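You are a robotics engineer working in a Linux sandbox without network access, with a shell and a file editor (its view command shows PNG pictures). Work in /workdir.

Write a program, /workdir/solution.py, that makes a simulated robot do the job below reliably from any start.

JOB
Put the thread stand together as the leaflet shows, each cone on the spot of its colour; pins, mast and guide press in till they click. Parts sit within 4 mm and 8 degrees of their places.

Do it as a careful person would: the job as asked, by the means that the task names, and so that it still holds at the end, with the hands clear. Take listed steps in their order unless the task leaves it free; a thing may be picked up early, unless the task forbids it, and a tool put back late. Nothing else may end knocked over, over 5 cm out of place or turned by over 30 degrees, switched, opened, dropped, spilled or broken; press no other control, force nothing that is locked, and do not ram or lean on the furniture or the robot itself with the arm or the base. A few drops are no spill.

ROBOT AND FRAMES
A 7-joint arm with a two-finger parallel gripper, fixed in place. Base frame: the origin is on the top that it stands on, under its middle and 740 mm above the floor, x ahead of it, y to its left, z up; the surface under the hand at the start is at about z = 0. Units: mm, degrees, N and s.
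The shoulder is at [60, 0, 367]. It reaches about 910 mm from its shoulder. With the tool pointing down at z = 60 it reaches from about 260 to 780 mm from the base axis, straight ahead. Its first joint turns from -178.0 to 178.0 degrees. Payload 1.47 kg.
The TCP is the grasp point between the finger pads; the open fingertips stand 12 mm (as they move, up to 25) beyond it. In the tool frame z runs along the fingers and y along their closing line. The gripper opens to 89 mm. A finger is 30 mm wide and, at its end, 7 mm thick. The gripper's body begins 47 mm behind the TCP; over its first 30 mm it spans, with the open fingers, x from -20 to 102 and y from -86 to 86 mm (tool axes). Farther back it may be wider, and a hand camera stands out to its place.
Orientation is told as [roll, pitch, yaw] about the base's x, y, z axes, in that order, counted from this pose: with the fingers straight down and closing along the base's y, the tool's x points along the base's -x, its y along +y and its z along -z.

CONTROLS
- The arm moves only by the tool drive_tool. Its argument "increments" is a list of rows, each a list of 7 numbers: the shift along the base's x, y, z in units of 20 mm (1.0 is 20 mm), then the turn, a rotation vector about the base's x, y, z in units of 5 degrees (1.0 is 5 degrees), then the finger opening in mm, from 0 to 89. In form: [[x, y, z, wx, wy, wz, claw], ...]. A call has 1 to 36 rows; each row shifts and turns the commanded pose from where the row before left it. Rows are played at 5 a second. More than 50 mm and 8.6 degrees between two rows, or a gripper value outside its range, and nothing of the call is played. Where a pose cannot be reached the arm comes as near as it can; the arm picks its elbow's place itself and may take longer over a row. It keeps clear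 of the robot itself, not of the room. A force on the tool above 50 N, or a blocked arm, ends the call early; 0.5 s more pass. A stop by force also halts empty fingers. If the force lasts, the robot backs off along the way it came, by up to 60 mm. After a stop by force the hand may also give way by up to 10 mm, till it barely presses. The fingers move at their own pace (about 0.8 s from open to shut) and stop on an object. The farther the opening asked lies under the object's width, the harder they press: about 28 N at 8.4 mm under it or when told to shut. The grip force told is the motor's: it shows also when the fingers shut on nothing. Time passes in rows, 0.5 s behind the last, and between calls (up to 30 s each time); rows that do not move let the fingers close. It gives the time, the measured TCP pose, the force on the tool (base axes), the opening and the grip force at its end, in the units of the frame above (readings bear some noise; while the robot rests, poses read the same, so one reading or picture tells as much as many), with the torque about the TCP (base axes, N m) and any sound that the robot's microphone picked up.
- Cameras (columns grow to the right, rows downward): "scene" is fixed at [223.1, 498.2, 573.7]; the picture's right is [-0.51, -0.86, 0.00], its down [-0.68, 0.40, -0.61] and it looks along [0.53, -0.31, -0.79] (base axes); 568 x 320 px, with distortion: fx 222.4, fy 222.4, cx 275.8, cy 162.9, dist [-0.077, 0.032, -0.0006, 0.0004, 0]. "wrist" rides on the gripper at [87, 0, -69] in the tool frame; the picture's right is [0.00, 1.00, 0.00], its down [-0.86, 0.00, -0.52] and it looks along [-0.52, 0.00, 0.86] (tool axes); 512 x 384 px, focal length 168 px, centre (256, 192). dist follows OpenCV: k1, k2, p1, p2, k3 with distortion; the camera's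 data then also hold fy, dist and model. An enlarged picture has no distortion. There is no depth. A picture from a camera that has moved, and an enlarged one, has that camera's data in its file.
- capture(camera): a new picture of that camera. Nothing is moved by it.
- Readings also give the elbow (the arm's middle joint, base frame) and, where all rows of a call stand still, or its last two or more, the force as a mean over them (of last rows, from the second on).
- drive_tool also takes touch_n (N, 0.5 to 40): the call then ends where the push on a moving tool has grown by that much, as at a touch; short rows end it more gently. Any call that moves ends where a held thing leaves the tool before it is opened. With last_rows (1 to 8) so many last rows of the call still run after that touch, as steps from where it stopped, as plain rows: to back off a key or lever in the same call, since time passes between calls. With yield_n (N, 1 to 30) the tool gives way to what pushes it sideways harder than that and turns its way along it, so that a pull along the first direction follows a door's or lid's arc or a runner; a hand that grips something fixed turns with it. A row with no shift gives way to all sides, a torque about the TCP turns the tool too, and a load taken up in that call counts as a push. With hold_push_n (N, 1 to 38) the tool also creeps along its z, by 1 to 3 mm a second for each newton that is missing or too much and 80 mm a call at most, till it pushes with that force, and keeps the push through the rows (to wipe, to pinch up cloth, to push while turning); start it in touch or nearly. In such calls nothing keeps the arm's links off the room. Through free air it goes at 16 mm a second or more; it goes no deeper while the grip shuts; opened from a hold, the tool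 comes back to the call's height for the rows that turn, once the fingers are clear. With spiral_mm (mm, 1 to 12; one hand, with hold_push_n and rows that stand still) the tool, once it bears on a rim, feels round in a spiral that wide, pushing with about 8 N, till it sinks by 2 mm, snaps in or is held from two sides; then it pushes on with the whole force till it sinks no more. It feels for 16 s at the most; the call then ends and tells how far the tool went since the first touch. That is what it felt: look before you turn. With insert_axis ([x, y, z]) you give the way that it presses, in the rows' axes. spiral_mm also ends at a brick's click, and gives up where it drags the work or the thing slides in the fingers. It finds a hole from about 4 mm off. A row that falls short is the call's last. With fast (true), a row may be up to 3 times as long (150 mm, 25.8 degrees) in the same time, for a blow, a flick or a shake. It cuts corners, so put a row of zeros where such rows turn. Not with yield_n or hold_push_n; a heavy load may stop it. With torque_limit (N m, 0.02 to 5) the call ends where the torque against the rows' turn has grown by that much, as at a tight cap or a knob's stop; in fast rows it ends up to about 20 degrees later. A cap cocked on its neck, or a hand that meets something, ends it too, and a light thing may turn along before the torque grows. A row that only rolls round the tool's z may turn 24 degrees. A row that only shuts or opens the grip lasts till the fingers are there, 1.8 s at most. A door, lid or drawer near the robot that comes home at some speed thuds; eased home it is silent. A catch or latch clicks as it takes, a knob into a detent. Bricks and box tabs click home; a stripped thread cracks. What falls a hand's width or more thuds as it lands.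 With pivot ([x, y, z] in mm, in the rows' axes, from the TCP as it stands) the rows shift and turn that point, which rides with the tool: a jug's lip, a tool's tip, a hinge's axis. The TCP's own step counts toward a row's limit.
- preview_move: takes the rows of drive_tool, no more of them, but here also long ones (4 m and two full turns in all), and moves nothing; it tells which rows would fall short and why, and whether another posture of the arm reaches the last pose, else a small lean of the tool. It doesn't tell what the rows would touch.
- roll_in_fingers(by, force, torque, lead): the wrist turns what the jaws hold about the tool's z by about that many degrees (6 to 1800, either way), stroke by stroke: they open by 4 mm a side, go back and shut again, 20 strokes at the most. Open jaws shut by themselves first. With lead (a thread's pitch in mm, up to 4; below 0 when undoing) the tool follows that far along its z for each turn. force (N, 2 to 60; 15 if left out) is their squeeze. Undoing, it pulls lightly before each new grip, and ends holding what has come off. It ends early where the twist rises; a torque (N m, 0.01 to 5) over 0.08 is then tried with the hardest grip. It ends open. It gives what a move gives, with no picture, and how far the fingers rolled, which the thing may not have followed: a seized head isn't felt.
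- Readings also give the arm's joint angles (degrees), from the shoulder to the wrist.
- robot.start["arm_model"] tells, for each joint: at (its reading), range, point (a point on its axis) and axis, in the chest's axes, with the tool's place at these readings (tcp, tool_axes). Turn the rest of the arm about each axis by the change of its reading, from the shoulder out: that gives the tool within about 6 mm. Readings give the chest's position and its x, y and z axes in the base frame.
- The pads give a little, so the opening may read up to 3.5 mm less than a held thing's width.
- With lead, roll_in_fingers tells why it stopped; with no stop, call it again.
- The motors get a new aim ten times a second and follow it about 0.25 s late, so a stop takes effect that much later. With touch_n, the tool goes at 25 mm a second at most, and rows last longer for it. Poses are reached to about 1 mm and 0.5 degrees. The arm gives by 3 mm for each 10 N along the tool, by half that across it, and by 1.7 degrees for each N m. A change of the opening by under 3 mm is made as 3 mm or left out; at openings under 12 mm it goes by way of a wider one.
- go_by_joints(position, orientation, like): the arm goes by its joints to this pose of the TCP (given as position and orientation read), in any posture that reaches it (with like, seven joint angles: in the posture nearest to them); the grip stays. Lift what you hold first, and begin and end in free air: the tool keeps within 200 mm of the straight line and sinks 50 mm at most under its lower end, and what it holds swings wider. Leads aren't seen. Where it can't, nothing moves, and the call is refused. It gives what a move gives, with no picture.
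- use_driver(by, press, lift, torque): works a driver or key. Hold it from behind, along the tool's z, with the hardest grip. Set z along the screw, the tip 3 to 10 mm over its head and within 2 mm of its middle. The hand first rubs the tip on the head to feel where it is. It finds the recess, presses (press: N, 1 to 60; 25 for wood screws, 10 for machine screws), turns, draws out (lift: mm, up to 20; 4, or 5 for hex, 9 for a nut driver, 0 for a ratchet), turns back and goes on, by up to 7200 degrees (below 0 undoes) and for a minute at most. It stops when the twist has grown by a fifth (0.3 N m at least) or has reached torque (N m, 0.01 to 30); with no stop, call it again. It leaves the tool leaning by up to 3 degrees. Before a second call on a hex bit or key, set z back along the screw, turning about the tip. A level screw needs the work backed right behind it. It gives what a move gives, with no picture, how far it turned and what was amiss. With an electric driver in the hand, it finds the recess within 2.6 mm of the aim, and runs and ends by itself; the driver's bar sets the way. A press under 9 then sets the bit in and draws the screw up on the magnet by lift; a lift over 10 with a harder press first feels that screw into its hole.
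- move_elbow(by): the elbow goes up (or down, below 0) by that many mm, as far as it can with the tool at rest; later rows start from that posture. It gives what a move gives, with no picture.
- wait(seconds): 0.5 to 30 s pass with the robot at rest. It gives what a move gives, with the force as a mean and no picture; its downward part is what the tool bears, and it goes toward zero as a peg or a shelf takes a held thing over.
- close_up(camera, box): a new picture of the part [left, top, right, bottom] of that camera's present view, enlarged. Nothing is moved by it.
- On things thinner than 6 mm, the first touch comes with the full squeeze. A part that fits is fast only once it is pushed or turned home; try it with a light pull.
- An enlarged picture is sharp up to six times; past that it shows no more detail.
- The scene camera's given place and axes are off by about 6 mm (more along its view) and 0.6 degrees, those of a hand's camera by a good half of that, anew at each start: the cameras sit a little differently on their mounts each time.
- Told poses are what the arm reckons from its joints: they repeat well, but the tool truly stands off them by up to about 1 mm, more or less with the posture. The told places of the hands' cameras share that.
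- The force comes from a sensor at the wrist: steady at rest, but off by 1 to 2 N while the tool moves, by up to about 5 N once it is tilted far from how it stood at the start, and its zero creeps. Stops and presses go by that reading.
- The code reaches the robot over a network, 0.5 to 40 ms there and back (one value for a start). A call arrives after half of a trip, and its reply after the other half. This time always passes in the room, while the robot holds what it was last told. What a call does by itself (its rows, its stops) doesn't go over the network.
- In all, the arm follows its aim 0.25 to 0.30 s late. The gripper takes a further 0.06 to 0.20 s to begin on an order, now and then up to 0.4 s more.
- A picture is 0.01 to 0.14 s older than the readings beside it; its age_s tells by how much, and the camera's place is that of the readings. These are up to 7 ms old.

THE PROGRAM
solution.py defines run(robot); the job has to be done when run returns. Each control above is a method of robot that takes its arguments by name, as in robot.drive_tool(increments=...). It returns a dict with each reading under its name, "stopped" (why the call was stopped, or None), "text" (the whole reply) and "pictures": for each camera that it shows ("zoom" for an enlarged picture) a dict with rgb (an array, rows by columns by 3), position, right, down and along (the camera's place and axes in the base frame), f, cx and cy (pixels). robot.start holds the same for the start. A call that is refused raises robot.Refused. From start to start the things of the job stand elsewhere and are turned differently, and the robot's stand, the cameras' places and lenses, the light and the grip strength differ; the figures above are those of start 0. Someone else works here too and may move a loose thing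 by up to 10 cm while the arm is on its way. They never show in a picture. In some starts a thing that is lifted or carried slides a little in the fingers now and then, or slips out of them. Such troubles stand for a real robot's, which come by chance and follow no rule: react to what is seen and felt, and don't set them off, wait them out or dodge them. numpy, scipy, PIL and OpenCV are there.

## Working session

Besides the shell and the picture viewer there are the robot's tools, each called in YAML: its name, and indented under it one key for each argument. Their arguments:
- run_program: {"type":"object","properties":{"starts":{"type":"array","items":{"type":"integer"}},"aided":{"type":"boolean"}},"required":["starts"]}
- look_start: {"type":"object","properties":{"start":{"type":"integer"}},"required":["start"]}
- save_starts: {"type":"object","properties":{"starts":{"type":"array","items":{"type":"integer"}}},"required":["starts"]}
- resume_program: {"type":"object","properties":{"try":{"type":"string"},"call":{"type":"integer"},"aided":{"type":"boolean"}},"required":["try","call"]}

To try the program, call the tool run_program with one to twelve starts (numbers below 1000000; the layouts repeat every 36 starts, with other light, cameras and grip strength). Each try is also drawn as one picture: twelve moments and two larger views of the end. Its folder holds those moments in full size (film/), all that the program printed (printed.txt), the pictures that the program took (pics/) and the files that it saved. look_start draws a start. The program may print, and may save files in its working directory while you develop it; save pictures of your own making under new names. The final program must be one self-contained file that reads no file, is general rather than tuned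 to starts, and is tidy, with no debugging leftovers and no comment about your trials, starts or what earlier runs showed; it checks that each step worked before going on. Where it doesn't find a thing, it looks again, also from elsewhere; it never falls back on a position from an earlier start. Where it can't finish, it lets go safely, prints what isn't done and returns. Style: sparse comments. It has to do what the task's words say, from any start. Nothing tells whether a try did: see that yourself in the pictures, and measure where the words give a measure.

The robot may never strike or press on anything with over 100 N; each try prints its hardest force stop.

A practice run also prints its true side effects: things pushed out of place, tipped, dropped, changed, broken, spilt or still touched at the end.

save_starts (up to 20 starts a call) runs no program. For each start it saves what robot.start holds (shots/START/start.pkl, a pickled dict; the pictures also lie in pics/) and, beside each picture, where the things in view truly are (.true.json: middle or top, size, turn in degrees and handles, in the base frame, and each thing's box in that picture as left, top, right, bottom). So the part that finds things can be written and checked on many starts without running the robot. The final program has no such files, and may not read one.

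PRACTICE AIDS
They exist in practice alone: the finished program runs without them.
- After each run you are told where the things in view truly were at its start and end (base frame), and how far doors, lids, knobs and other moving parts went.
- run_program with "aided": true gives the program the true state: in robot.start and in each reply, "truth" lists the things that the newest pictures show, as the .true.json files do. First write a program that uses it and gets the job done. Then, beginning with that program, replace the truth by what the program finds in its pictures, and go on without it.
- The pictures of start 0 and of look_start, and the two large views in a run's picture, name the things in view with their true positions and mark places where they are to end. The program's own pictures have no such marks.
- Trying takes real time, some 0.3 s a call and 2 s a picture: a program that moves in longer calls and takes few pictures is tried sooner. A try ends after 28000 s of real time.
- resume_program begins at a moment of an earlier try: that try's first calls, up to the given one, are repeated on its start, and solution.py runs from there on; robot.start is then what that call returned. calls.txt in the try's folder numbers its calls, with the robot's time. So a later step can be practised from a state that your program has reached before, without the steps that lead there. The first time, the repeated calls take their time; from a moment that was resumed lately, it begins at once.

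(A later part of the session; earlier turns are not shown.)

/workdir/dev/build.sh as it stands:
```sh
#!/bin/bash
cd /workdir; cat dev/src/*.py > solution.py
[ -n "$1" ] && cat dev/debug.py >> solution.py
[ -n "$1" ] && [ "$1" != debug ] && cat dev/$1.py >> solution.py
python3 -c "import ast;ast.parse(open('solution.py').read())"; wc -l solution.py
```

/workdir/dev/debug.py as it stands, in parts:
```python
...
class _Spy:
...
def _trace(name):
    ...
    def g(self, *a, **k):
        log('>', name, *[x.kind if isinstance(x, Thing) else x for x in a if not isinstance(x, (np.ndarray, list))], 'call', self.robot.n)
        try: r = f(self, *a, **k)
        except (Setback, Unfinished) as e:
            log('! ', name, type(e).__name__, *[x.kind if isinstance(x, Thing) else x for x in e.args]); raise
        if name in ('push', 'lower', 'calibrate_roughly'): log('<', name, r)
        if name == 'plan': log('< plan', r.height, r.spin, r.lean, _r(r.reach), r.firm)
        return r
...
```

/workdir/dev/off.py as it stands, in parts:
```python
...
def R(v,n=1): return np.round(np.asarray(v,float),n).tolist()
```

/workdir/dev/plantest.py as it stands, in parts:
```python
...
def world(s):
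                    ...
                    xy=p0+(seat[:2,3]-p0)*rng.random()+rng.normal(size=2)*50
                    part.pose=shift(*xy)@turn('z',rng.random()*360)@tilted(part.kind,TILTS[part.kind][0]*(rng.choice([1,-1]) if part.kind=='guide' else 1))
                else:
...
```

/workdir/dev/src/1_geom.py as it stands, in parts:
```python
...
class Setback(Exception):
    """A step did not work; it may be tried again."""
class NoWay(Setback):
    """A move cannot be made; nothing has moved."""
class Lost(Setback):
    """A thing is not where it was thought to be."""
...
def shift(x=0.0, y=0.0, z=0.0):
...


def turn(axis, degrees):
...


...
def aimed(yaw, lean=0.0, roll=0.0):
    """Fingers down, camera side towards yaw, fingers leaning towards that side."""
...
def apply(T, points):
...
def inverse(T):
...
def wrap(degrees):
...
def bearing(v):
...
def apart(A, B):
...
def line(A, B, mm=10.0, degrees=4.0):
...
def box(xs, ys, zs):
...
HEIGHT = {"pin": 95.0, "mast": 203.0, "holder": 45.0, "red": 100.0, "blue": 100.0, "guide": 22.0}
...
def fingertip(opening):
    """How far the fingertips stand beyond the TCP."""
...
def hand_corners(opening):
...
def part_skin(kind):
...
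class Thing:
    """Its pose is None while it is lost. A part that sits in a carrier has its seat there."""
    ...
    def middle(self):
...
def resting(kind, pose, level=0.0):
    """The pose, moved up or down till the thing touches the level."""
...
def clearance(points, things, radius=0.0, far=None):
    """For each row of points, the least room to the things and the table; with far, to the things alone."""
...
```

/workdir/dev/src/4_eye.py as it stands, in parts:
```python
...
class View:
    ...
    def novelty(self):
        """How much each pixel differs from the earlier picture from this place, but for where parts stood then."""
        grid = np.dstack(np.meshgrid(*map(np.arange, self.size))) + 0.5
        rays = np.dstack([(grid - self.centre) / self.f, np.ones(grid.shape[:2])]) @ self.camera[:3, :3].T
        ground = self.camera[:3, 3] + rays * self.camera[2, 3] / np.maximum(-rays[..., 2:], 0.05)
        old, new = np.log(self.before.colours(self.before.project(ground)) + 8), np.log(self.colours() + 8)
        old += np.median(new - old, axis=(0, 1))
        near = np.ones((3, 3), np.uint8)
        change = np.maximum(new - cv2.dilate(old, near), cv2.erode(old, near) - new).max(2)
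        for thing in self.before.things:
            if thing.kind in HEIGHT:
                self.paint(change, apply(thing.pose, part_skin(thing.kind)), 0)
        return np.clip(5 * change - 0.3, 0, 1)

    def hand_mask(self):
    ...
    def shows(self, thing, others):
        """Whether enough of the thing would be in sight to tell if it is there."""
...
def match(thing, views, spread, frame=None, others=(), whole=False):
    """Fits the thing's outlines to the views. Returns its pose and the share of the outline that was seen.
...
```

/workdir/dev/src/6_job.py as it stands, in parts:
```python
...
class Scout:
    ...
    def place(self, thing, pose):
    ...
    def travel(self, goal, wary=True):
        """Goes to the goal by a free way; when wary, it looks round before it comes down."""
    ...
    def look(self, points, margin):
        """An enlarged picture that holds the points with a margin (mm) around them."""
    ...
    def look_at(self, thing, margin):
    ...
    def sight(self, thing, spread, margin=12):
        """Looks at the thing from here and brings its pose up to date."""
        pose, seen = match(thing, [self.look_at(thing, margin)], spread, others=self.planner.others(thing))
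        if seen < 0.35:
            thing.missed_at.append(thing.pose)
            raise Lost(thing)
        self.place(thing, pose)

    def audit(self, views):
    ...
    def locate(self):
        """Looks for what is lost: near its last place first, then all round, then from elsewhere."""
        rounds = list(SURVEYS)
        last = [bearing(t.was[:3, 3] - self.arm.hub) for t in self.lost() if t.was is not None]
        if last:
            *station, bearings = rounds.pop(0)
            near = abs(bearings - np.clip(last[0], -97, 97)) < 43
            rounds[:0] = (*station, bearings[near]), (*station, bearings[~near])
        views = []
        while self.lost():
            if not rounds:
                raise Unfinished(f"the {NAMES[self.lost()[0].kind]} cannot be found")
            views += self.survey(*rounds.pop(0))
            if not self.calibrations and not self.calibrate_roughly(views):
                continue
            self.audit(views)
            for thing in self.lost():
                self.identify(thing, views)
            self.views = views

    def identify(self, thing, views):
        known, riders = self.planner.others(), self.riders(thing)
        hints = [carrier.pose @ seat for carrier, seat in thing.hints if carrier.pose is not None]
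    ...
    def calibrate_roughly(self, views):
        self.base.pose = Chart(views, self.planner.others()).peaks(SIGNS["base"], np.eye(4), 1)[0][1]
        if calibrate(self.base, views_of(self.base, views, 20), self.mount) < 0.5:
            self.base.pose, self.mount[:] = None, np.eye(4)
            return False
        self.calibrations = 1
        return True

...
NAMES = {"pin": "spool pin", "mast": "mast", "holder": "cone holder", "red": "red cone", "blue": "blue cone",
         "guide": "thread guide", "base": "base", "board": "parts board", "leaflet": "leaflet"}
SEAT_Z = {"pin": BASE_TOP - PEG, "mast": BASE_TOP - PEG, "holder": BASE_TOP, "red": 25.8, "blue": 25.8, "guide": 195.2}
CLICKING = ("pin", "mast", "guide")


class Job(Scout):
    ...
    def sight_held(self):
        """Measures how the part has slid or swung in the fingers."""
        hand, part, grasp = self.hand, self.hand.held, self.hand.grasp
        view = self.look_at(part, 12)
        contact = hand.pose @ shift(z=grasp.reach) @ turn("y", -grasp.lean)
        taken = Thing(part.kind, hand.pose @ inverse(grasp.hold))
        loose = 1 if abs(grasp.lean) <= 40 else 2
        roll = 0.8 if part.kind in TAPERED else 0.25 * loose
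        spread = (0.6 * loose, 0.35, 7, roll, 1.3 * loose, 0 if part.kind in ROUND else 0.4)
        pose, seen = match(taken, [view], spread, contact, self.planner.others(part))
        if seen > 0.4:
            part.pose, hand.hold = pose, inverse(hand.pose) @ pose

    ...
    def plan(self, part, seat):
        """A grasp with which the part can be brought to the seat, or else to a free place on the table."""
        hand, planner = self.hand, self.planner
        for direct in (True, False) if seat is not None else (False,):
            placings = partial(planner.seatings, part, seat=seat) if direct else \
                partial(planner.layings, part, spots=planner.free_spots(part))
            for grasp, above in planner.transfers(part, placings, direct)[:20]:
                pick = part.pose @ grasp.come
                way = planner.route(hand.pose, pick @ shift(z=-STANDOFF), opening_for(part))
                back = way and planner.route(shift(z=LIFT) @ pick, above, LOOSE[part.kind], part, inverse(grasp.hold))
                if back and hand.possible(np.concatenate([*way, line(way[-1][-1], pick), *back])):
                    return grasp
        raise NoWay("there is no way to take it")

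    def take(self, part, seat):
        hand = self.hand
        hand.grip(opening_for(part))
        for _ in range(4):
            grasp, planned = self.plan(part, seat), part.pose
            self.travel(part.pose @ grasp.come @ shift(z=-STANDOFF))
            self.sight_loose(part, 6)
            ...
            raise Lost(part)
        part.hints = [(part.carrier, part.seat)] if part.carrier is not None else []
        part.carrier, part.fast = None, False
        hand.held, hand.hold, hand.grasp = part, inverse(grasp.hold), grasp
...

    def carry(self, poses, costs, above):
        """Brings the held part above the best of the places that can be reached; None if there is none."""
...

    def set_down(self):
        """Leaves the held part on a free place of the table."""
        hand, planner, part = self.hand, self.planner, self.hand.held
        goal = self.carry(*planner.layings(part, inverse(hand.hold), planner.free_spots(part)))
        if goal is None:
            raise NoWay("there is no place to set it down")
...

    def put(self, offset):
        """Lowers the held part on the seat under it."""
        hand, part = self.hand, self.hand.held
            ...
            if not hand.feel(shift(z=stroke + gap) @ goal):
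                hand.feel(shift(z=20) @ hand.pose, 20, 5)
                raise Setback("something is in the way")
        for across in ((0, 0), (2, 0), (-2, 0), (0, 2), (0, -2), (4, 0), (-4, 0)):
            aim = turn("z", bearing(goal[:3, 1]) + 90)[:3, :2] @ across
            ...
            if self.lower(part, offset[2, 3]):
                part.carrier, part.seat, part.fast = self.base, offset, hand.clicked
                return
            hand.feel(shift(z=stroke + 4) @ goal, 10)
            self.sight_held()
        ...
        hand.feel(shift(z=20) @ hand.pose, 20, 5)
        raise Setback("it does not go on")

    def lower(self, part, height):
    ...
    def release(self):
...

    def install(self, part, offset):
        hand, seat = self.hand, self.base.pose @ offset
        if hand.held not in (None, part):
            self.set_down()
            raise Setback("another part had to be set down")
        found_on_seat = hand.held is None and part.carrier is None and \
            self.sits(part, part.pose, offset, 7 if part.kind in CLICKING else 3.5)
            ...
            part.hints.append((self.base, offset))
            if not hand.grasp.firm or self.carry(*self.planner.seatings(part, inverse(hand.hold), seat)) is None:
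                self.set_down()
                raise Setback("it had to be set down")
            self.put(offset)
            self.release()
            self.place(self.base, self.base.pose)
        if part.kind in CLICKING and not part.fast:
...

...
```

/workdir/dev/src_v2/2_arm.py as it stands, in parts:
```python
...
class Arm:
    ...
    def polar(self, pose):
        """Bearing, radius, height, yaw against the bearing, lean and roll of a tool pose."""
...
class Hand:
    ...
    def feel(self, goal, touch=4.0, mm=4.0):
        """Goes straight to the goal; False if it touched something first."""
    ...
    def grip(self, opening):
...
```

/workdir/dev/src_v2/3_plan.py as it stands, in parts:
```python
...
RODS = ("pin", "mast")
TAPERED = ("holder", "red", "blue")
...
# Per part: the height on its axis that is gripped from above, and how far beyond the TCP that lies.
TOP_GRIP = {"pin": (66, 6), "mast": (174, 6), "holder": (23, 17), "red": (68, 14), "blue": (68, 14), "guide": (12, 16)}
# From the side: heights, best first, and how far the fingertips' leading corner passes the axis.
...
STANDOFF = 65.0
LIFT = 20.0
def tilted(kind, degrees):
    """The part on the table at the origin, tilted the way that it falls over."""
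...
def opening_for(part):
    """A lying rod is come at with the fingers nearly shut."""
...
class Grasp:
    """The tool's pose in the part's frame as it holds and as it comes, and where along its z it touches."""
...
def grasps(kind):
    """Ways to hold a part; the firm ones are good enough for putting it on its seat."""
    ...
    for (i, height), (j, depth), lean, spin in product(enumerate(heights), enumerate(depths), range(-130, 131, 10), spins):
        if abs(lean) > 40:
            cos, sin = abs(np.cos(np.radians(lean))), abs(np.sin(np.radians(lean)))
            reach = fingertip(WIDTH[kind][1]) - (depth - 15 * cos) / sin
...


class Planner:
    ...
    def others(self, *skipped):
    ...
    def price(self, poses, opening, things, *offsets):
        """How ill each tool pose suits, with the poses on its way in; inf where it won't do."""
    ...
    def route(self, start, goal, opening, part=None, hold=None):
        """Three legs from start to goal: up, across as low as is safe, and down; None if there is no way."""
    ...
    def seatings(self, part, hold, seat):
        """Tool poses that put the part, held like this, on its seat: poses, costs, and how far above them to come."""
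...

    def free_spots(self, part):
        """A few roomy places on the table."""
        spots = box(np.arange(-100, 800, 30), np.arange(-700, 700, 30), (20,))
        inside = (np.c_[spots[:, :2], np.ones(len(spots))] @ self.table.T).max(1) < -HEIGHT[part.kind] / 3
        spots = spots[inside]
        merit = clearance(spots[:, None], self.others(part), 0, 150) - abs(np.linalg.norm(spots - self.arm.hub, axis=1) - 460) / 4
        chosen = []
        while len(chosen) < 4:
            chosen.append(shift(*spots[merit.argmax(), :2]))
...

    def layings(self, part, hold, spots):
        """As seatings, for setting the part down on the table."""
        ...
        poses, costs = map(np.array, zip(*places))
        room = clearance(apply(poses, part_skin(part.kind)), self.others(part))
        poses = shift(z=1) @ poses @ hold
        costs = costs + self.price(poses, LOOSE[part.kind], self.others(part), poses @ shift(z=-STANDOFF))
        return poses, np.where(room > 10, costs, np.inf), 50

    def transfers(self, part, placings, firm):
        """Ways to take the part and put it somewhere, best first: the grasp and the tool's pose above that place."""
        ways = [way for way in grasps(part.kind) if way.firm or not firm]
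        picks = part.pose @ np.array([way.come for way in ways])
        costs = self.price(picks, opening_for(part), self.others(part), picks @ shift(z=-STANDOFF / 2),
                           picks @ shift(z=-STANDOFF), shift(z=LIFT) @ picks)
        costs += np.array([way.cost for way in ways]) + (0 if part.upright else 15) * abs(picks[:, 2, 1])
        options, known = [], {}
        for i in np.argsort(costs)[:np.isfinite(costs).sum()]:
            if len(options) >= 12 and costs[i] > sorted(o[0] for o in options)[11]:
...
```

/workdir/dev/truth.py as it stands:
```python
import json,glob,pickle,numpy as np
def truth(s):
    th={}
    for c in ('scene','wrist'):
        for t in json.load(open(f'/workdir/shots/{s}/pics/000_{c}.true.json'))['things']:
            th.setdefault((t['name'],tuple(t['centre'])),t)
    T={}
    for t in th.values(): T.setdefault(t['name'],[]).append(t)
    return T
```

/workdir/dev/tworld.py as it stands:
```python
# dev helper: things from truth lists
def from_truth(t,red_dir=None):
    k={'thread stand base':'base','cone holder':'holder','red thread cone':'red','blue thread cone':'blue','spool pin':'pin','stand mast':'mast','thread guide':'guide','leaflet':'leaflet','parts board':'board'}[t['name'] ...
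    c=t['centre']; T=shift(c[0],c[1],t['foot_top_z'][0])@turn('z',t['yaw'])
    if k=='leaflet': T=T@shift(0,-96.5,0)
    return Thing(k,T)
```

```bash
cd /workdir; export OMP_NUM_THREADS=1 OPENBLAS_NUM_THREADS=1; python3 - <<'E'
p='dev/src/6_job.py'; s=open(p).read()
def rep(a,b):
    global s
    assert s.count(a)==1,a
    s=s.replace(a,b)
rep('''        pose, seen = match(thing, [self.look_at(thing, margin)], spread, others=self.planner.others(thing))
        if seen < 0.35:
            thing.missed_at.append(thing.pose)
            raise Lost(thing)
        self.place(thing, pose)
''','''        view, others = self.look_at(thing, margin), self.planner.others(thing)
        pose, seen = match(thing, [view], spread, others=others)
        if seen > (0.35 if thing.upright else 0.25):
            self.place(thing, pose)
        elif view.shows(thing, others):
            thing.missed_at.append(thing.pose)
            raise Lost(thing)
''')
rep('''            self.views = views
''','''            self.views = views
        for view in self.first_views.values():
            view.things = view.things or [Thing(t.kind, t.pose) for t in self.planner.others()]
''')
rep('''        view = self.look_at(part, 12)
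        contact = hand.pose @ shift(z=grasp.reach) @ turn("y", -grasp.lean)
        taken = Thing(part.kind, hand.pose @ inverse(grasp.hold))
''','''        contact = hand.pose @ shift(z=grasp.reach) @ turn("y", -grasp.lean)
        starts = [hand.pose @ inverse(grasp.hold) @ shift(z=-slide) for slide in SLIDES]
        view = self.look(apply(np.array(starts), part_skin(part.kind)).reshape(-1, 3), 10)
''')
rep('''        pose, seen = match(taken, [view], spread, contact, self.planner.others(part))
''','''        fits = [match(Thing(part.kind, start), [view], spread, contact, self.planner.others(part)) for start in starts]
        pose, seen = max(fits, key=lambda fit: fit[1] - 0.003 * apart(fit[0], part.pose))
''')
rep('''CLICKING = ("pin", "mast", "guide")
''','''CLICKING = ("pin", "mast", "guide")
SLIDES = (0, 15, 30)
''')
rep('''        part.hints = [(part.carrier, part.seat)] if part.carrier is not None else []
''','''        if part.kind == "mast" and (hand.width > 14) != (grasp.spin % 180 == 0):
            grasp = Grasp(grasp.height, grasp.spin + 90, grasp.lean, grasp.reach, grasp.cost)
        part.hints = [(part.carrier, part.seat)] if part.carrier is not None else []
''')
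open(p,'w').write(s)
p='dev/src/3_plan.py'; s=open(p).read()
rep('"pin": (66, 6), "mast": (174, 6)','"pin": (57, 6), "mast": (165, 6)')
open(p,'w').write(s)
p='dev/plantest.py'; s=open(p).read()
rep('TILTS[part.kind][0]*','{"guide":90,"holder":111,"red":95.5,"blue":95.5,"pin":92,"mast":90}[part.kind]*')
open(p,'w').write(s)
E
cat dev/par.sh; time dev/par.sh dev/plantest.py plain | cut -c1-150
```

```text
#!/bin/bash
# par.sh script mode : run over 36 layouts on two cores
export OMP_NUM_THREADS=1 OPENBLAS_NUM_THREADS=1
python3 $1 $2 $(seq 0 2 35) > /workdir/dev/o1.txt 2>&1 & python3 $1 $2 $(seq 1 2 35) > /workdir/dev/o2.txt 2>&1; wait; sort -n /workdir/dev/o1.txt /workdir/dev/o2.txt
0 pi -10/57 | pi -10/57 | ma 0/165 | ho -30/29 | ho -30/29 | re -10/68 | bl -10/68 | gu 0/12 10s
1 pi -10/57 | pi -10/57 | ma 0/165 | ho -30/29 | ho -30/29 | re -10/68 | bl 0/68 | gu 0/12 9s
2 pi -10/57 | pi -10/57 | ma 0/165 | ho -30/29 | ho -30/29 | re -10/68 | bl -10/68 | gu 0/12 7s
3 pi -10/57 | pi -10/57 | ma 0/165 | ho -30/29 | ho -30/29 | re -10/68 | bl -10/68 | gu 0/12 8s
4 pi 0/57 | pi -10/57 | ma 0/165 | ho -30/29 | ho -30/29 | re -10/68 | bl 0/68 | gu 0/12 9s
5 pi 0/57 | pi -10/57 | ma 0/165 | ho -30/29 | ho -30/29 | re 0/68 | bl 0/68 | gu 0/12 8s
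6 pi -10/57 | pi -10/57 | ma 0/165 | ho -30/29 | ho -30/29 | re -10/68 | bl -10/68 | gu -10/12 7s
7 pi 0/57 | pi -10/57 | ma 0/165 | ho -30/29 | re -10/68 | bl -10/68 | gu 0/12 6s
8 pi -10/57 | pi -10/57 | ma 0/165 | ho -30/29 | ho -30/29 | re -10/68 | bl -10/68 | gu 0/12 9s
9 pi 0/57 | pi -10/57 | ma 0/165 | ho -30/29 | ho -30/29 | re 0/68 | bl 0/68 | gu 0/12 9s
10 pi -10/57 | pi -10/57 | ma 0/165 | ho -30/29 | ho -30/29 | re -10/68 | bl -10/68 | gu 0/12 9s
11 pi -10/57 | pi -10/57 | ma 0/165 | ho -30/29 | ho -30/29 | re -10/68 | bl -20/68 | gu 0/12 7s
12 pi 0/57 | pi -10/57 | ma 0/165 | ho -30/29 | ho -30/29 | re -10/68 | bl -10/68 | gu 0/12 8s
13 pi -10/57 | pi -10/57 | ma 0/165 | ho -30/29 | ho -30/29 | re -10/68 | bl -20/68 | gu 0/12 8s
14 pi 0/57 | pi -10/57 | ma 0/165 | ho -30/29 | ho -30/29 | re 0/68 | bl -10/68 | gu 10/12 9s
15 pi 0/57 | pi -10/57 | ma 0/165 | ho -30/29 | ho -30/29 | re -10/68 | bl 0/68 | gu -10/12 8s
16 pi 0/57 | pi -10/57 | ma 0/165 | ho -30/29 | ho -30/29 | re -10/68 | bl -10/68 | gu 0/12 8s
17 pi 0/57 | pi -10/57 | ma 0/165 | ho -30/29 | ho -30/29 | re 0/68 | bl 0/68 | gu 0/12 7s
18 pi 0/57 | pi -10/57 | ma 0/165 | ho -30/29 | ho -30/29 | re -10/68 | bl -10/68 | gu 0/12 9s
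19 pi -10/57 | pi -10/57 | ma 0/165 | ho -30/29 | ho -30/29 | re 30/68 | bl -10/68 | gu 0/12 9s
20 pi 0/57 | pi -10/57 | ma 0/165 | ho -30/29 | ho -30/29 | re -20/68 | bl -10/68 | gu 0/12 8s
21 pi -10/57 | pi -10/57 | ma 0/165 | ho -30/29 | ho -30/29 | re -30/68 | bl -10/68 | gu 0/12 8s
22 pi -10/57 | pi -10/57 | ma 0/165 | ho -30/29 | ho -30/29 | re 0/68 | bl -10/68 | gu 0/12 8s
23 pi -10/57 | pi -10/57 | ma 0/165 | ho -30/29 | ho -30/29 | re -10/68 | bl -10/68 | gu -10/12 7s
24 pi -10/57 | pi -10/57 | ma 0/165 | ho -30/29 | ho -30/29 | re -10/68 | bl -10/68 | gu 0/12 7s
25 pi 0/57 | pi -10/57 | ma 0/165 | ho -30/29 | ho -30/29 | re -10/68 | bl -10/68 | gu -10/12 8s
26 pi -10/57 | pi -10/57 | ma 0/165 | ho -30/29 | ho -30/29 | re 0/68 | bl 0/68 | gu 0/12 9s
27 pi -10/57 | pi -10/57 | ma 0/165 | ho -30/29 | ho -30/29 | re 0/68 | bl -10/68 | gu 0/12 9s
28 pi 0/57 | pi -10/57 | ma 0/165 | ho -30/29 | ho -30/29 | re -10/68 | bl 0/68 | gu 0/12 8s
29 pi 0/57 | pi -10/57 | ma 0/165 | ho -30/29 | ho -30/29 | re 0/68 | bl -10/68 | gu 0/12 7s
30 pi -10/57 | pi -10/57 | ma 0/165 | ho -30/29 | ho -30/29 | re 0/68 | bl 0/68 | gu 0/12 9s
31 pi -10/57 | pi -10/57 | ma 0/165 | ho -30/29 | ho -30/29 | re -40/68 | bl -10/68 | gu 0/12 9s
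32 pi -10/57 | pi -10/57 | ma 0/165 | ho -30/29 | ho -30/29 | re -10/68 | bl -10/68 | gu 0/12 8s
33 pi 0/57 | pi -10/57 | ma 0/165 | ho -30/29 | ho -30/29 | re 0/68 | bl 10/68 | gu 0/12 8s
34 pi 0/57 | pi 0/57 | ma 0/165 | ho -30/29 | ho -30/29 | re 0/68 | bl 0/68 | gu 10/12 8s
35 pi 0/57 | pi 0/57 | ma 0/165 | ho -30/29 | ho -30/29 | re 0/68 | bl 0/68 | gu 0/12 7s
real	2m31.476s
user	4m42.679s
sys	0m4.438s
```

```bash
cd /workdir; export OMP_NUM_THREADS=1 OPENBLAS_NUM_THREADS=1; time dev/par.sh dev/plantest.py fall:pin,mast > dev/o3.txt; grep -o '[a-z][a-z]([0-9]*) NONE[^|]*' dev/o3.txt; grep -o STAGE dev/o3.txt | wc -l; wc -l dev/o3.txt
```

```text
pi(32) NONE[at [93.0, 193.0] picks 0/26 lay 0 ['stand']] 
pi(9) NONE[at [239.0, 21.0] picks 0/29 lay 0 ['mast']] 
pi(7) NONE[at [137.0, 206.0] picks 0/15 lay 0 ['board', 'stand']] 
pi(2) NONE[at [333.0, 246.0] picks 0/17 lay 0 ['board']] 
pi(1) NONE[at [414.0, 193.0] picks 0/74 lay 0 ['board']] 
ma(7) NONE[at [288.0, 200.0] picks 0/90 lay 0 ['board']] 2s
pi(3) NONE[at [381.0, 88.0] picks 0/19 lay 0 ['mast']] 
pi(3) NONE[at [156.0, -66.0] picks 0/29 lay 0 []] 
ma(11) NONE[at [347.0, 89.0] picks 0/33 lay 0 ['base']] 3s
pi(1) NONE[at [144.0, 38.0] picks 0/40 lay 0 ['stand']] 
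pi(3) NONE[at [450.0, -23.0] picks 0/34 lay 0 ['base']] 
34
36 dev/o3.txt
real	1m9.823s
user	2m3.164s
sys	0m0.279s
```

```bash
cd /workdir; export OMP_NUM_THREADS=1 OPENBLAS_NUM_THREADS=1; python3 - <<'E'
def rep(a,b):
    global s
    assert s.count(a)==1,a
    s=s.replace(a,b)
p='dev/src/3_plan.py'; s=open(p).read()
rep('''    def transfers(self, part, placings, firm):
        """Ways to take the part and put it somewhere, best first: the grasp and the tool's pose above that place."""
        ways = [way for way in grasps(part.kind) if way.firm or not firm]
        picks = part.pose @ np.array([way.come for way in ways])
        costs = self.price(picks, opening_for(part), self.others(part), picks @ shift(z=-STANDOFF / 2),
                           picks @ shift(z=-STANDOFF), shift(z=LIFT) @ picks)
        costs += np.array([way.cost for way in ways]) + (0 if part.upright else 15) * abs(picks[:, 2, 1])
        options, known = [], {}
''','''    def pickings(self, part, ways, things):
        """The tool's poses for these grasps, and their costs."""
        picks = part.pose @ np.array([way.come for way in ways])
        costs = self.price(picks, opening_for(part), things, picks @ shift(z=-STANDOFF / 2),
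                           picks @ shift(z=-STANDOFF), shift(z=LIFT) @ picks)
        return picks, costs + [way.cost for way in ways] + (0 if part.upright else 15) * abs(picks[:, 2, 1])

    def shoves(self, part):
        """Ways to push a part out of a tight place with the shut fingertips, best first: first and last poses."""
        things, points, options = self.others(part), apply(part.pose, part_skin(part.kind)), []
        least = min(clearance(points[None], things)[0], 4) - 2.5
        hands = np.array([shift(y=aside) @ turn("y", -lean) @ turn("x", roll) @ aimed(yaw) @ shift(z=-fingertip(0))
                          for aside, lean, roll, yaw in product((0, -9, 9), (0, 20, 40), (0, -15, 15), range(0, 360, 90))])
        tips = apply(hands, hand_corners(0))
        hands[:, 2, 3] -= tips[..., 2].min(1)
        hands[:, 0, 3] -= tips[..., 0].max(1, where=tips[..., 2] < 15, initial=0)
        for way, length in product(bearing(part.pose[:3, 2]) + np.arange(0, 360, 22.5), (50, 100)):
            frame = shift(*part.middle[:2]) @ turn("z", way)
            moves = np.array([shift(*share * length * frame[:3, 0]) for share in np.linspace(0, 1, 6)])
            if clearance(apply(moves, points), things).min() < least:
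                continue
            local = apply(inverse(frame), points)
            lane = local[abs(local[:, 1]) < 15]
            rear = lane[lane[:, 0] < lane[:, 0].min() + 6]
            firsts = frame @ shift(rear[:, 0].min() - 7, 0, rear[:, 2].min() + 2) @ hands
            costs = self.price(firsts, 0, things + [part], shift(z=40) @ firsts) + self.price(
                moves[-1] @ firsts, 0, things, *(move @ firsts for move in moves[1:-1]), shift(z=40) @ moves[-1] @ firsts)
            if np.isfinite(costs.min()):
                after = self.pickings(Thing(part.kind, moves[-1] @ part.pose), grasps(part.kind), things)[1].min()
                first = firsts[np.argmin(costs + 5 * (1 + firsts[:, 2, 2]))]
                options.append((costs.min() + min(after, 40) + length / 25, first, moves[-1] @ first))
        return [option[1:] for option in sorted(options, key=lambda option: option[0])]

    def transfers(self, part, placings, firm):
        """Ways to take the part and put it somewhere, best first: the grasp and the tool's pose above that place."""
        ways = [way for way in grasps(part.kind) if way.firm or not firm]
        picks, costs = self.pickings(part, ways, self.others(part))
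        options, known = [], {}
''')
open(p,'w').write(s)
E
cat > dev/falltest.py <<'E'
# offline recovery test: falltest.py fall:<kinds>|move:<kinds>[:seed] starts ; follows stagings and shoves
exec(open('/workdir/dev/plantest.py').read().split("if __name__")[0])
LIE={"guide":90,"holder":111,"red":95.5,"blue":95.5,"pin":92,"mast":90}
def follow(job,part,seat):
    P=job.planner; out=''
    for _ in range(5):
        try: g=job.plan(part,seat)
        except NoWay: g=None
        if g is None:
            for first,last in P.shoves(part):
                if P.route(job.hand.pose,shift(z=40)@first,0): break
            else: return out+'STUCK%s'%R(part.middle[:2],0)
            part.pose=shift(*(last[:3,3]-first[:3,3]))@part.pose; out+='shove '; continue
        if g.firm and np.isfinite(P.seatings(part,g.hold,seat)[1]).any(): return out+'ok'
        poses,costs,above=P.layings(part,g.hold,P.free_spots(part))
        yaw=job.arm.polar(part.pose@g.hold)[3]; costs=costs+[abs(job.arm.polar(p)[3]-yaw)/400 for p in poses]
        pose=poses[costs.argmin()]@inverse(g.hold)
        if part.kind in TAPERED+('guide',) and pose[2,2]>0.8: pose=shift(*pose[:2,3])@turn('z',bearing(pose[:3,0]))
        part.pose=resting(part.kind,pose); out+='stage '
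    return out+'LOOP'
mode=sys.argv[1]; seed=int((mode.split(':')+['0'])[2])
for s in map(int,sys.argv[2:]):
    job,seq=world(s); out=[]; t0=time.time(); rng=np.random.default_rng(s+100*seed)
    for part,x in seq:
        seat=job.base.pose@shift(x,0,SEAT_Z[part.kind])
        if part.kind in mode.split(':')[1].split(','):
            p0=part.middle[:2]
            while True:
                if mode.startswith('fall'):
                    xy=p0+(seat[:2,3]-p0)*rng.random()+rng.normal(size=2)*50
                    part.pose=shift(*xy)@turn('z',rng.random()*360)@tilted(part.kind,LIE[part.kind]*(rng.choice([1,-1]) if part.kind=='guide' else 1))
                else:
                    a=rng.random()*6.28; part.pose=shift(*(p0+rng.uniform(50,100)*np.array([np.cos(a),np.sin(a)])))@turn('z',rng.random()*360)
                room=clearance(apply(part.pose,part_skin(part.kind))[None],job.planner.others(part),0,99)[0]
                if room>(0 if mode.startswith('fall') else 10): break
            part.carrier=None; out.append('%s(%.0f) %s'%(part.kind[:2],room,follow(job,part,seat)))
        part.pose=seat; part.carrier=job.base
    print(s,'|',' | '.join(out),f'| {time.time()-t0:.0f}s',flush=True)
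E
cat > dev/fsum.sh <<'E'
#!/bin/bash
dev/par.sh dev/falltest.py $1 > dev/o3.txt; tr '|' '\n' < dev/o3.txt | grep '(' | sed -E 's/\([0-9]*\)//; s/\[.*//' | sort | uniq -c; grep -E 'STUCK|LOOP|Error' dev/o3.txt
E
chmod +x dev/fsum.sh; time dev/fsum.sh fall:pin,mast
```

```text
     20  ma ok 
      1  ma shove ok 
      1  ma shove stage ok 
     11  ma stage ok 
      3  ma stage stage stage stage stage LOOP 
      4  pi STUCK
     43  pi ok 
      1  pi shove STUCK
      2  pi shove ok 
      1  pi shove shove STUCK
      1  pi shove shove shove shove shove LOOP 
     15  pi stage ok 
      5  pi stage stage stage stage stage LOOP 
1 | pi(32) ok | pi(5) stage stage stage stage stage LOOP | ma(17) stage ok | 5s
3 | pi(32) STUCK[93.0, 193.0] | pi(9) shove shove STUCK[150.0, -18.0] | ma(3) ok | 11s
6 | pi(13) ok | pi(7) STUCK[137.0, 206.0] | ma(3) stage ok | 3s
13 | pi(14) ok | pi(2) shove shove shove shove shove LOOP | ma(12) stage ok | 8s
15 | pi(4) stage stage stage stage stage LOOP | pi(20) ok | ma(2) ok | 4s
23 | pi(7) ok | pi(7) stage stage stage stage stage LOOP | ma(0) ok | 4s
24 | pi(20) stage stage stage stage stage LOOP | pi(3) STUCK[156.0, -66.0] | ma(20) stage stage stage stage stage LOOP | 7s
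26 | pi(1) shove STUCK[132.0, -11.0] | pi(25) ok | ma(18) ok | 3s
27 | pi(20) stage stage stage stage stage LOOP | pi(3) STUCK[450.0, -23.0] | ma(4) stage ok | 6s
30 | pi(32) stage ok | pi(9) ok | ma(26) stage stage stage stage stage LOOP | 9s
35 | pi(12) ok | pi(2) ok | ma(8) stage stage stage stage stage LOOP | 6s
real	1m39.303s
user	3m4.207s
sys	0m0.468s
```

```bash
cd /workdir; export OMP_NUM_THREADS=1 OPENBLAS_NUM_THREADS=1; cat > /tmp/q.py <<'E'
exec(open('/workdir/dev/plantest.py').read().split("if __name__")[0])
for s,idx in ((1,1),(15,0),(24,2),(30,2)):
    job,seq=world(s); P=job.planner
    for part,x in seq[:idx]: part.pose=job.base.pose@shift(x,0,SEAT_Z[part.kind]); part.carrier=job.base
    part,x=seq[idx]; part.carrier=None; seat=job.base.pose@shift(x,0,SEAT_Z[part.kind])
    ok=sorted({(w.lean,w.height) for w in grasps(part.kind) if abs(w.lean)>40 and (w.spin==0 or part.kind=='mast' and w.spin==90) and np.isfinite(P.seatings(part,w.hold,seat)[1]).any()})
    print(s,part.kind,'seat r %.0f'%np.linalg.norm(seat[:2,3]-job.arm.hub[:2]),{l:[h for ll,h in ok if ll==l] for l in sorted({l for l,h in ok})})
    for spot in P.free_spots(part):
        row=''
        for yaw in range(0,360,30):
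            part.pose=spot@turn('z',yaw+bearing(spot[:3,3]-job.arm.hub))@tilted(part.kind,92 if part.kind=='pin' else 90)
            t=P.transfers(part,partial(P.seatings,part,seat=seat),True)
            try: g=job.plan(part,seat); d=np.isfinite(P.seatings(part,g.hold,seat)[1]).any()
            except NoWay: d=False
            row+=' %4s'%(('%d'%t[0][0].lean+('' if d else '!')) if t else '.')
        print('   r %.0f'%np.linalg.norm(spot[:2,3]-job.arm.hub[:2]),row)
E
python3 /tmp/q.py
```

```text
1 pin seat r 434 {-80: [85], -70: [60, 75, 85], -60: [32, 45, 60, 75, 85], -50: [32, 45, 60, 75, 85], 50: [32, 45, 60, 75, 85], 60: [32, 45, 60, 75, 85], 70: [32, 45, 60, 75, 85], 80: [32, 45, 60, 75, 85], 90: [60, 75, 85]}
   r 492    90   90   90   90   90   90    .   90   90   90   90   90
   r 412    90   90  -70   90   90   70    .    .   90   90   80   90
   r 322    80   80   80  -70   70    .    .    .  -70  -70   80   80
   r 624    90   90   90   90   90   90    .   90   90   90   90   90
15 pin seat r 498 {-80: [85], -70: [60, 75, 85], -60: [32, 45, 60, 75, 85], -50: [32, 45, 60, 75, 85], 50: [32, 45, 60, 75, 85], 60: [32, 45, 60, 75, 85], 70: [32, 45, 60, 75, 85], 80: [32, 45, 60, 75, 85], 90: [60, 75, 85]}
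   r 402    90   80   80   80  -70    .    .    .   70   80   80   80
   r 483    90   90   90   80    .   90    .   90   80   80   80   80
   r 446    80   80   80   80   90   90    .   90   80   80   80    .
   r 389    80   90   90   90   80    .    .    .   70   80   80   80
24 mast seat r 250 {-90: [105, 130, 155, 180], -80: [105, 130, 155, 180], -70: [80, 105, 130, 155, 180], -60: [55, 80, 105, 130, 155, 180], -50: [55, 80, 105, 130, 155, 180], 50: [80, 105, 130, 155, 180], 60: [80, 105, 130, 155, 180], 70: [105, 130, 155, 180], 80: [130, 155, 180], 90: [180]}
   r 362    80  -80  -80  -70  -70    .    .    .  -70  -70  -80  -80
   r 462    90  -80  -80  -90  -80    .  -90    .    .  -70  -80  -90
   r 371    80  -80  -70  -80  -70    .    .    .  -70  -70  -80  -80
   r 436     .    .    .  -80  -70  -90    .  -90  -80  -50  -70  -80
30 mast seat r 547 {-90: [105, 130, 155, 180], -80: [105, 130, 155, 180], -70: [80, 105, 130, 155, 180], -60: [55, 80, 105, 130, 155, 180], -50: [55, 80, 105, 130, 155, 180], 50: [55, 80, 105, 130, 155, 180], 60: [55, 80, 105, 130, 155, 180], 70: [55, 80, 105, 130, 155, 180], 80: [55, 80, 105, 130, 155, 180], 90: [80, 105, 130, 155, 180]}
   r 496     .    .    .    .    .    .    .    .    .    .    .    .
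   r 443     .    .    .    .    .    .    .    .    .    .    .    .
   r 433     .    .    .    .    .    .    .    .    .    .    .    .
   r 505     .    .    .    .    .    .    .    .    .    .    .    .
```

```bash
cd /workdir; export OMP_NUM_THREADS=1 OPENBLAS_NUM_THREADS=1; cat > /tmp/q.py <<'E'
exec(open('/workdir/dev/plantest.py').read().split("if __name__")[0])
for s in range(36):
    job,seq=world(s); P=job.planner; idx=2
    for part,x in seq[:idx]: part.pose=job.base.pose@shift(x,0,SEAT_Z[part.kind]); part.carrier=job.base
    part,x=seq[idx]; part.carrier=None; seat=job.base.pose@shift(x,0,SEAT_Z[part.kind])
    o=[sorted({w.lean for w in grasps(part.kind) if abs(w.lean)>40 and w.spin==sp and w.height in(105,180) and w.reach>0 and np.isfinite(P.seatings(part,w.hold,seat)[1]).any()}) for sp in (0,90)]
    if min(map(len,o))<4: print(s,'r %.0f'%np.linalg.norm(seat[:2,3]-job.arm.hub[:2]),'rel yaw %.0f'%wrap(bearing(seat[:3,0])-bearing(seat[:3,3]-job.arm.hub)),o)
E
python3 /tmp/q.py
```

```text
1 r 453 rel yaw -69 [[-90, -80, -70, -60, -50, 50, 60, 70, 80, 90], [-50, 50]]
10 r 401 rel yaw 177 [[-60, -50], [-90, -80, -70, -60, -50, 50, 60, 70, 80, 90]]
15 r 436 rel yaw -16 [[-50, 50], [-90, -80, -70, -60, -50, 50, 60, 70, 80, 90]]
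30 r 547 rel yaw 19 [[], [-90, -80, -70, -60, -50, 50, 60, 70, 80, 90]]
33 r 459 rel yaw -104 [[-90, -80, -70, -60, -50, 50, 60, 70, 80, 90], [-50, 50]]
34 r 438 rel yaw -161 [[-50, 50], [-90, -80, -70, -60, -50, 50, 60, 70, 80, 90]]
35 r 510 rel yaw 152 [[-50, 50], [-90, -80, -70, -60, -50, 50, 60, 70, 80, 90]]
```

```bash
cd /workdir; export OMP_NUM_THREADS=1 OPENBLAS_NUM_THREADS=1; python3 - <<'E'
def rep(a,b):
    global s
    assert s.count(a)==1,a
    s=s.replace(a,b)
p='dev/src/3_plan.py'; s=open(p).read()
rep("        if abs(lean) > 40:\n            cos","        if abs(lean) >= 40:\n            cos")
rep('''    def free_spots(self, part):
        """A few roomy places on the table."""
        spots = box(np.arange(-100, 800, 30), np.arange(-700, 700, 30), (20,))
        inside = (np.c_[spots[:, :2], np.ones(len(spots))] @ self.table.T).max(1) < -HEIGHT[part.kind] / 3
        spots = spots[inside]
        merit = clearance(spots[:, None], self.others(part), 0, 150) - abs(np.linalg.norm(spots - self.arm.hub, axis=1) - 460) / 4
        chosen = []
''','''    def handiness(self, part, spots):
        """How roomy and easy to reach each spot is, and how sure to be on the table."""
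        outside = (np.c_[spots[:, :2], np.ones(len(spots))] @ self.table.T).max(1) + HEIGHT[part.kind] / 3
        awkward = abs(np.linalg.norm(spots - self.arm.hub, axis=1) - 460) / 4
        return clearance(spots[:, None], self.others(part), 0, 150) - awkward - 5 * np.maximum(outside, 0)

    def free_spots(self, part):
        spots = box(np.arange(-100, 800, 30), np.arange(-700, 700, 30), (20,))
        merit, chosen = self.handiness(part, spots), []
''')
rep('''        room = clearance(apply(poses, part_skin(part.kind)), self.others(part))
''','''        room = clearance(apply(poses, part_skin(part.kind)), self.others(part))
        # A part that lies with its top towards the robot is hard to raise.
        outward = poses[:, :3, 3] - self.arm.hub
        costs = costs + 12 * np.maximum(0, -(poses[:, :3, 2] * outward).sum(1) / np.linalg.norm(outward, axis=1) + 0.4)
''')
rep('''for aside, lean, roll, yaw in product((0, -9, 9), (0, 20, 40), (0, -15, 15), range(0, 360, 90))])''',
'''for aside, lean, roll, yaw in product((0, -9, 9), leans, leans, range(0, 360, 90))])''')
rep('''        hands = np.array([shift(y=aside)''','''        leans = (0, -20, 20, -40, 40)
        hands = np.array([shift(y=aside)''')
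rep('''            costs = self.price(firsts, 0, things + [part], shift(z=40) @ firsts) + self.price(
                moves[-1] @ firsts, 0, things, *(move @ firsts for move in moves[1:-1]), shift(z=40) @ moves[-1] @ firsts)
            if np.isfinite(costs.min()):
                after = self.pickings(Thing(part.kind, moves[-1] @ part.pose), grasps(part.kind), things)[1].min()
                first = firsts[np.argmin(costs + 5 * (1 + firsts[:, 2, 2]))]
                options.append((costs.min() + min(after, 40) + length / 25, first, moves[-1] @ first))
''','''            costs = self.price(firsts, 0, things + [part], firsts @ shift(z=-40)) + 10 * (1 + firsts[:, 2, 2])
            good = np.isfinite(costs)
            path = [move @ firsts[good] for move in moves[1:]]
            costs[good] += self.price(path[-1] @ shift(z=-40), 0, things, *path)
            if np.isfinite(costs.min()):
                moved, first = Thing(part.kind, moves[-1] @ part.pose), firsts[costs.argmin()]
                after = min(self.pickings(moved, grasps(part.kind), things)[1].min(), 40)
                after -= self.handiness(part, moved.middle[None])[0] / 3
                options.append((costs.min() / 2 + after + length / 25, first, moves[-1] @ first))
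''')
open(p,'w').write(s)
p='dev/falltest.py'; s=open(p).read()
rep("shift(z=40)@first","first@shift(z=-40)")
open(p,'w').write(s)
E
time dev/fsum.sh fall:pin,mast
```

```text
     20  ma ok 
      1  ma shove ok 
      1  ma shove stage ok 
     12  ma stage ok 
      2  ma stage stage stage stage stage LOOP 
      1  pi STUCK
     43  pi ok 
      1  pi shove STUCK
      1  pi shove ok 
      2  pi shove shove ok 
      1  pi shove shove shove shove shove LOOP 
      1  pi shove shove shove stage ok 
      2  pi shove stage ok 
     19  pi stage ok 
      1  pi stage stage stage stage stage LOOP 
2 | pi(10) ok | pi(9) stage stage stage stage stage LOOP | ma(1) stage ok | 10s
3 | pi(32) shove STUCK[62.0, 154.0] | pi(9) shove shove ok | ma(3) ok | 14s
6 | pi(13) ok | pi(7) shove shove shove shove shove LOOP | ma(3) stage ok | 8s
27 | pi(20) stage ok | pi(3) STUCK[450.0, -23.0] | ma(4) stage ok | 7s
30 | pi(32) stage ok | pi(9) ok | ma(26) stage stage stage stage stage LOOP | 11s
35 | pi(12) ok | pi(2) ok | ma(8) stage stage stage stage stage LOOP | 8s
real	2m13.914s
user	4m9.031s
sys	0m0.987s
```

```bash
cd /workdir; export OMP_NUM_THREADS=1 OPENBLAS_NUM_THREADS=1; sed -e "s/part.pose=resting(part.kind,pose); out+='stage '/part.pose=resting(part.kind,pose); out+='stage[%d,%d r%.0f y%.0f t%d] '%(g.lean,g.height,np.linalg.norm(part.middle-job.arm.hub),wrap(bearing(part.pose[:3,2])-bearing(part.middle-job.arm.hub)),len(P.transfers(part,partial(P.seatings,part,seat=seat),True)))/" dev/falltest.py > /tmp/ft.py; python3 /tmp/ft.py fall:pin,mast 2 35 30
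```

```text
2 | pi(10) ok | pi(9) stage[-110,75 r451 y-47 t0] stage[-90,60 r451 y-47 t0] stage[-90,60 r451 y-47 t0] stage[-90,60 r451 y-47 t0] stage[-90,60 r451 y-47 t0] LOOP | ma(1) stage[-110,55 r331 y59 t26] ok | 9s
35 | pi(12) ok | pi(2) ok | ma(8) stage[90,105 r578 y-30 t0] stage[90,105 r578 y-30 t0] stage[90,105 r578 y-30 t0] stage[90,105 r578 y-30 t0] stage[90,105 r578 y-30 t0] LOOP | 9s
30 | pi(32) stage[-110,45 r497 y49 t15] ok | pi(9) ok | ma(26) stage[90,105 r497 y49 t0] stage[90,105 r497 y49 t0] stage[90,105 r497 y49 t0] stage[90,105 r497 y49 t0] stage[90,105 r497 y49 t0] LOOP | 11s
```

```bash
cd /workdir; export OMP_NUM_THREADS=1 OPENBLAS_NUM_THREADS=1; python3 - <<'E'
def rep(a,b):
    global s
    assert s.count(a)==1,a
    s=s.replace(a,b)
p='dev/src/3_plan.py'; s=open(p).read()
rep('''    def pickings(self, part, ways, things):''','''    def stagings(self, part, hold, seat):
        """As layings, best those from where a rod can be taken straight to its seat."""
        poses, costs, above = self.layings(part, hold, self.free_spots(part))
        if part.kind in RODS and seat is not None:
            planner = Planner(self.arm, self.others(part))
            for i in np.argsort(costs)[:np.isfinite(costs).sum()][:24]:
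                laid = Thing(part.kind, poses[i] @ inverse(hold))
                if (costs < 0).sum() < 3 and planner.transfers(laid, partial(planner.seatings, laid, seat=seat), True):
                    costs[i] -= 100
        return poses, costs, above

    def pickings(self, part, ways, things):''')
open(p,'w').write(s)
p='dev/falltest.py'; s=open(p).read()
rep("P.layings(part,g.hold,P.free_spots(part))","P.stagings(part,g.hold,seat)")
open(p,'w').write(s)
p='dev/src/6_job.py'; s=open(p).read()
rep('''    def take(self, part, seat):
        hand = self.hand
        hand.grip(opening_for(part))
        for _ in range(4):
            grasp, planned = self.plan(part, seat), part.pose
''','''    def shove(self, part):
        """Pushes a part that the fingers can't get round to where there is more room."""
        hand = self.hand
        for first, last in self.planner.shoves(part)[:6]:
            with suppress(NoWay):
                self.travel(first @ shift(z=-40))
                hand.grip(0)
                if hand.feel(first, 4, 3):
                    hand.feel(last, 7, 4)
                    hand.feel(line(hand.pose, first, 3)[1], 10)
                hand.feel(hand.pose @ shift(z=-40), 10, 5)
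                return

    def take(self, part, seat):
        hand = self.hand
        hand.grip(opening_for(part))
        for _ in range(4):
            grasp, planned = self.plan(part, seat), part.pose
            if grasp is None:
                if part.carrier is None:
                    self.shove(part)
                raise Lost(part)
''')
rep('''                    return grasp
        raise NoWay("there is no way to take it")
''','''                    return grasp
        return None
''')
rep('''        for direct in (True, False) if seat is not None else (False,):
''','''        for direct in (True, False):
''')
rep('''    def set_down(self):
        """Leaves the held part on a free place of the table."""
        hand, planner, part = self.hand, self.planner, self.hand.held
        goal = self.carry(*planner.layings(part, inverse(hand.hold), planner.free_spots(part)))
''','''    def set_down(self, seat=None):
        """Leaves the held part on a free place of the table."""
        hand, part = self.hand, self.hand.held
        goal = self.carry(*self.planner.stagings(part, inverse(hand.hold), seat))
''')
rep('''        """Lowers the held part on the seat under it."""''','''        """Lowers the held part on the seat under it; False if it won't go on."""''')
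rep('''                hand.feel(shift(z=20) @ hand.pose, 20, 5)
                raise Setback("something is in the way")
''','''                hand.feel(shift(z=20) @ hand.pose, 20, 5)
                return False
''')
rep('''                part.carrier, part.seat, part.fast = self.base, offset, hand.clicked
                return
''','''                part.carrier, part.seat, part.fast = self.base, offset, hand.clicked
                return True
''')
rep('''        raise Setback("it does not go on")
''','''        return False
''')
rep('''        if hand.held not in (None, part):
            self.set_down()
            raise Setback("another part had to be set down")
''','')
rep('''            if not hand.grasp.firm or self.carry(*self.planner.seatings(part, inverse(hand.hold), seat)) is None:
                self.set_down()
                raise Setback("it had to be set down")
            self.put(offset)
            self.release()
''','''            if not (hand.grasp.firm and any(self.deliver(part, offset) for _ in range(2))):
                self.set_down(seat)
                raise Setback(f"the {NAMES[part.kind]} does not go on")
            self.release()
''')
rep('''    def install(self, part, offset):''','''    def deliver(self, part, offset):
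        seatings = self.planner.seatings(part, inverse(self.hand.hold), self.base.pose @ offset)
        return self.carry(*seatings) is not None and self.put(offset)

    def install(self, part, offset):''')
open(p,'w').write(s)
p='dev/falltest.py'; s=open(p).read()
rep("""        try: g=job.plan(part,seat)
        except NoWay: g=None
""","        g=job.plan(part,seat)\n")
open(p,'w').write(s)
p='dev/debug.py'; s=open(p).read()
rep("if name == 'plan':","if name == 'plan' and r:")
rep("('push', 'lower', 'calibrate_roughly')","('push', 'lower', 'put', 'calibrate_roughly')")
open(p,'w').write(s)
p='dev/plantest.py'; s=open(p).read()
rep("""    try: g=job.plan(part,seat)
    except NoWay:""","""    g=job.plan(part,seat)
    if g is None:""")
open(p,'w').write(s)
E
time dev/fsum.sh fall:pin,mast:1
```

```text
     19  ma ok 
      1  ma shove shove shove shove shove LOOP 
     16  ma stage ok 
      2  pi STUCK
     50  pi ok 
      3  pi shove ok 
     17  pi stage ok 
3 | pi(7) ok | pi(3) ok | ma(12) shove shove shove shove shove LOOP | 13s
4 | pi(11) stage ok | pi(6) STUCK[287.0, 307.0] | ma(2) stage ok | 10s
27 | pi(1) ok | pi(4) STUCK[430.0, 17.0] | ma(9) ok | 2s
real	2m32.485s
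user	4m45.497s
sys	0m1.215s
```

```bash
cd /workdir; export OMP_NUM_THREADS=1 OPENBLAS_NUM_THREADS=1; python3 - <<'E'
p='dev/src/4_eye.py'; s=open(p).read()
a="""        for thing in self.before.things:
"""
assert a in s
s=s.replace(a,"""        change[self.before.hand_mask() > 0] = 0
"""+a)
open(p,'w').write(s)
E
time dev/fsum.sh fall:holder,red,guide
```

```text
      1  gu shove stage ok 
     26  gu stage ok 
      9  gu stage stage ok 
      2  ho shove shove stage ok 
      3  ho shove stage ok 
      1  ho shove stage stage ok 
     58  ho stage ok 
      7  ho stage stage ok 
      5  re ok 
      1  re shove stage ok 
     28  re stage ok 
      2  re stage stage ok 
real	6m7.887s
user	10m34.385s
sys	0m4.235s
```

```bash
cd /workdir; time dev/fsum.sh move:holder,red,blue,guide
```

```text
     36  bl ok 
     35  gu ok 
      1  gu stage ok 
     69  ho ok 
      2  ho shove ok 
      1  re STUCK
     35  re ok 
20 | ho(39) ok | ho(59) ok | re(13) STUCK[928.0, -40.0] | bl(99) ok | gu(99) ok | 4s
real	1m29.551s
user	2m31.206s
sys	0m1.446s
```

```bash
cd /workdir; export OMP_NUM_THREADS=1 OPENBLAS_NUM_THREADS=1; (V=1 python3 dev/t9.py mast,board 015 > /tmp/a.txt &  V=1 python3 dev/t9.py mast,board 014 016 > /tmp/b.txt; wait); cut -c1-190 /tmp/a.txt /tmp/b.txt; dev/build.sh debug
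```

```text
board false 27 seen [0.18, 0.23, 0.36] -> [0.12, 0.28, 0.34]
board multi 10 seen [0.33, 0.33, 0.47] -> [0.34, 0.34, 0.5] xy rms/max [1.74, 2.32] -> [1.87, 2.38] z [0.0, 0.0] -> [0.0, 0.0]
mast false 40 seen [0.1, 0.18, 0.22] -> [0.08, 0.19, 0.29]
mast held 12 seen [0.69, 0.8, 0.9] -> [0.69, 0.82, 0.9] xy rms/max [0.77, 1.22] -> [0.78, 1.24] z [0.51, 0.78] -> [0.5, 0.78]
mast multi 4 seen [0.61, 0.63, 0.68] -> [0.57, 0.59, 0.65] xy rms/max [0.83, 1.04] -> [0.71, 0.85] z [0.54, 0.78] -> [0.49, 0.69]
mast single 12 seen [0.52, 0.66, 0.84] -> [0.52, 0.56, 0.84] xy rms/max [1.88, 4.1] -> [0.93, 1.5] z [3.67, 9.85] -> [0.52, 0.75]
/014_start8 75 mast multi (1.5, 1.5, 4, 5, 5, 3) [0.56, 0.22] [0.4, 0.3, -0.4] [17.5, 14.1, 2.0] start off 2.3
board false 24 seen [0.16, 0.3, 0.35] -> [0.11, 0.16, 0.25]
board multi 8 seen [0.43, 0.45, 0.51] -> [0.48, 0.49, 0.55] xy rms/max [1.39, 2.27] -> [1.36, 2.24] z [0.0, 0.0] -> [0.0, 0.0]
mast false 21 seen [0.11, 0.17, 0.42] -> [0.08, 0.24, 0.41]
mast held 14 seen [0.82, 0.83, 0.93] -> [0.82, 0.83, 0.94] xy rms/max [0.91, 1.69] -> [0.9, 1.7] z [0.51, 0.98] -> [0.5, 0.97]
mast multi 2 seen [0.56, 0.56, 0.58] -> [0.22, 0.26, 0.41] xy rms/max [0.34, 0.44] -> [15.87, 22.45] z [0.51, 0.62] -> [1.45, 1.97]
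mast single 15 seen [0.45, 0.61, 0.85] -> [0.44, 0.57, 0.85] xy rms/max [0.7, 1.33] -> [0.68, 1.35] z [0.41, 0.5] -> [0.5, 1.12]
1772 solution.py
```

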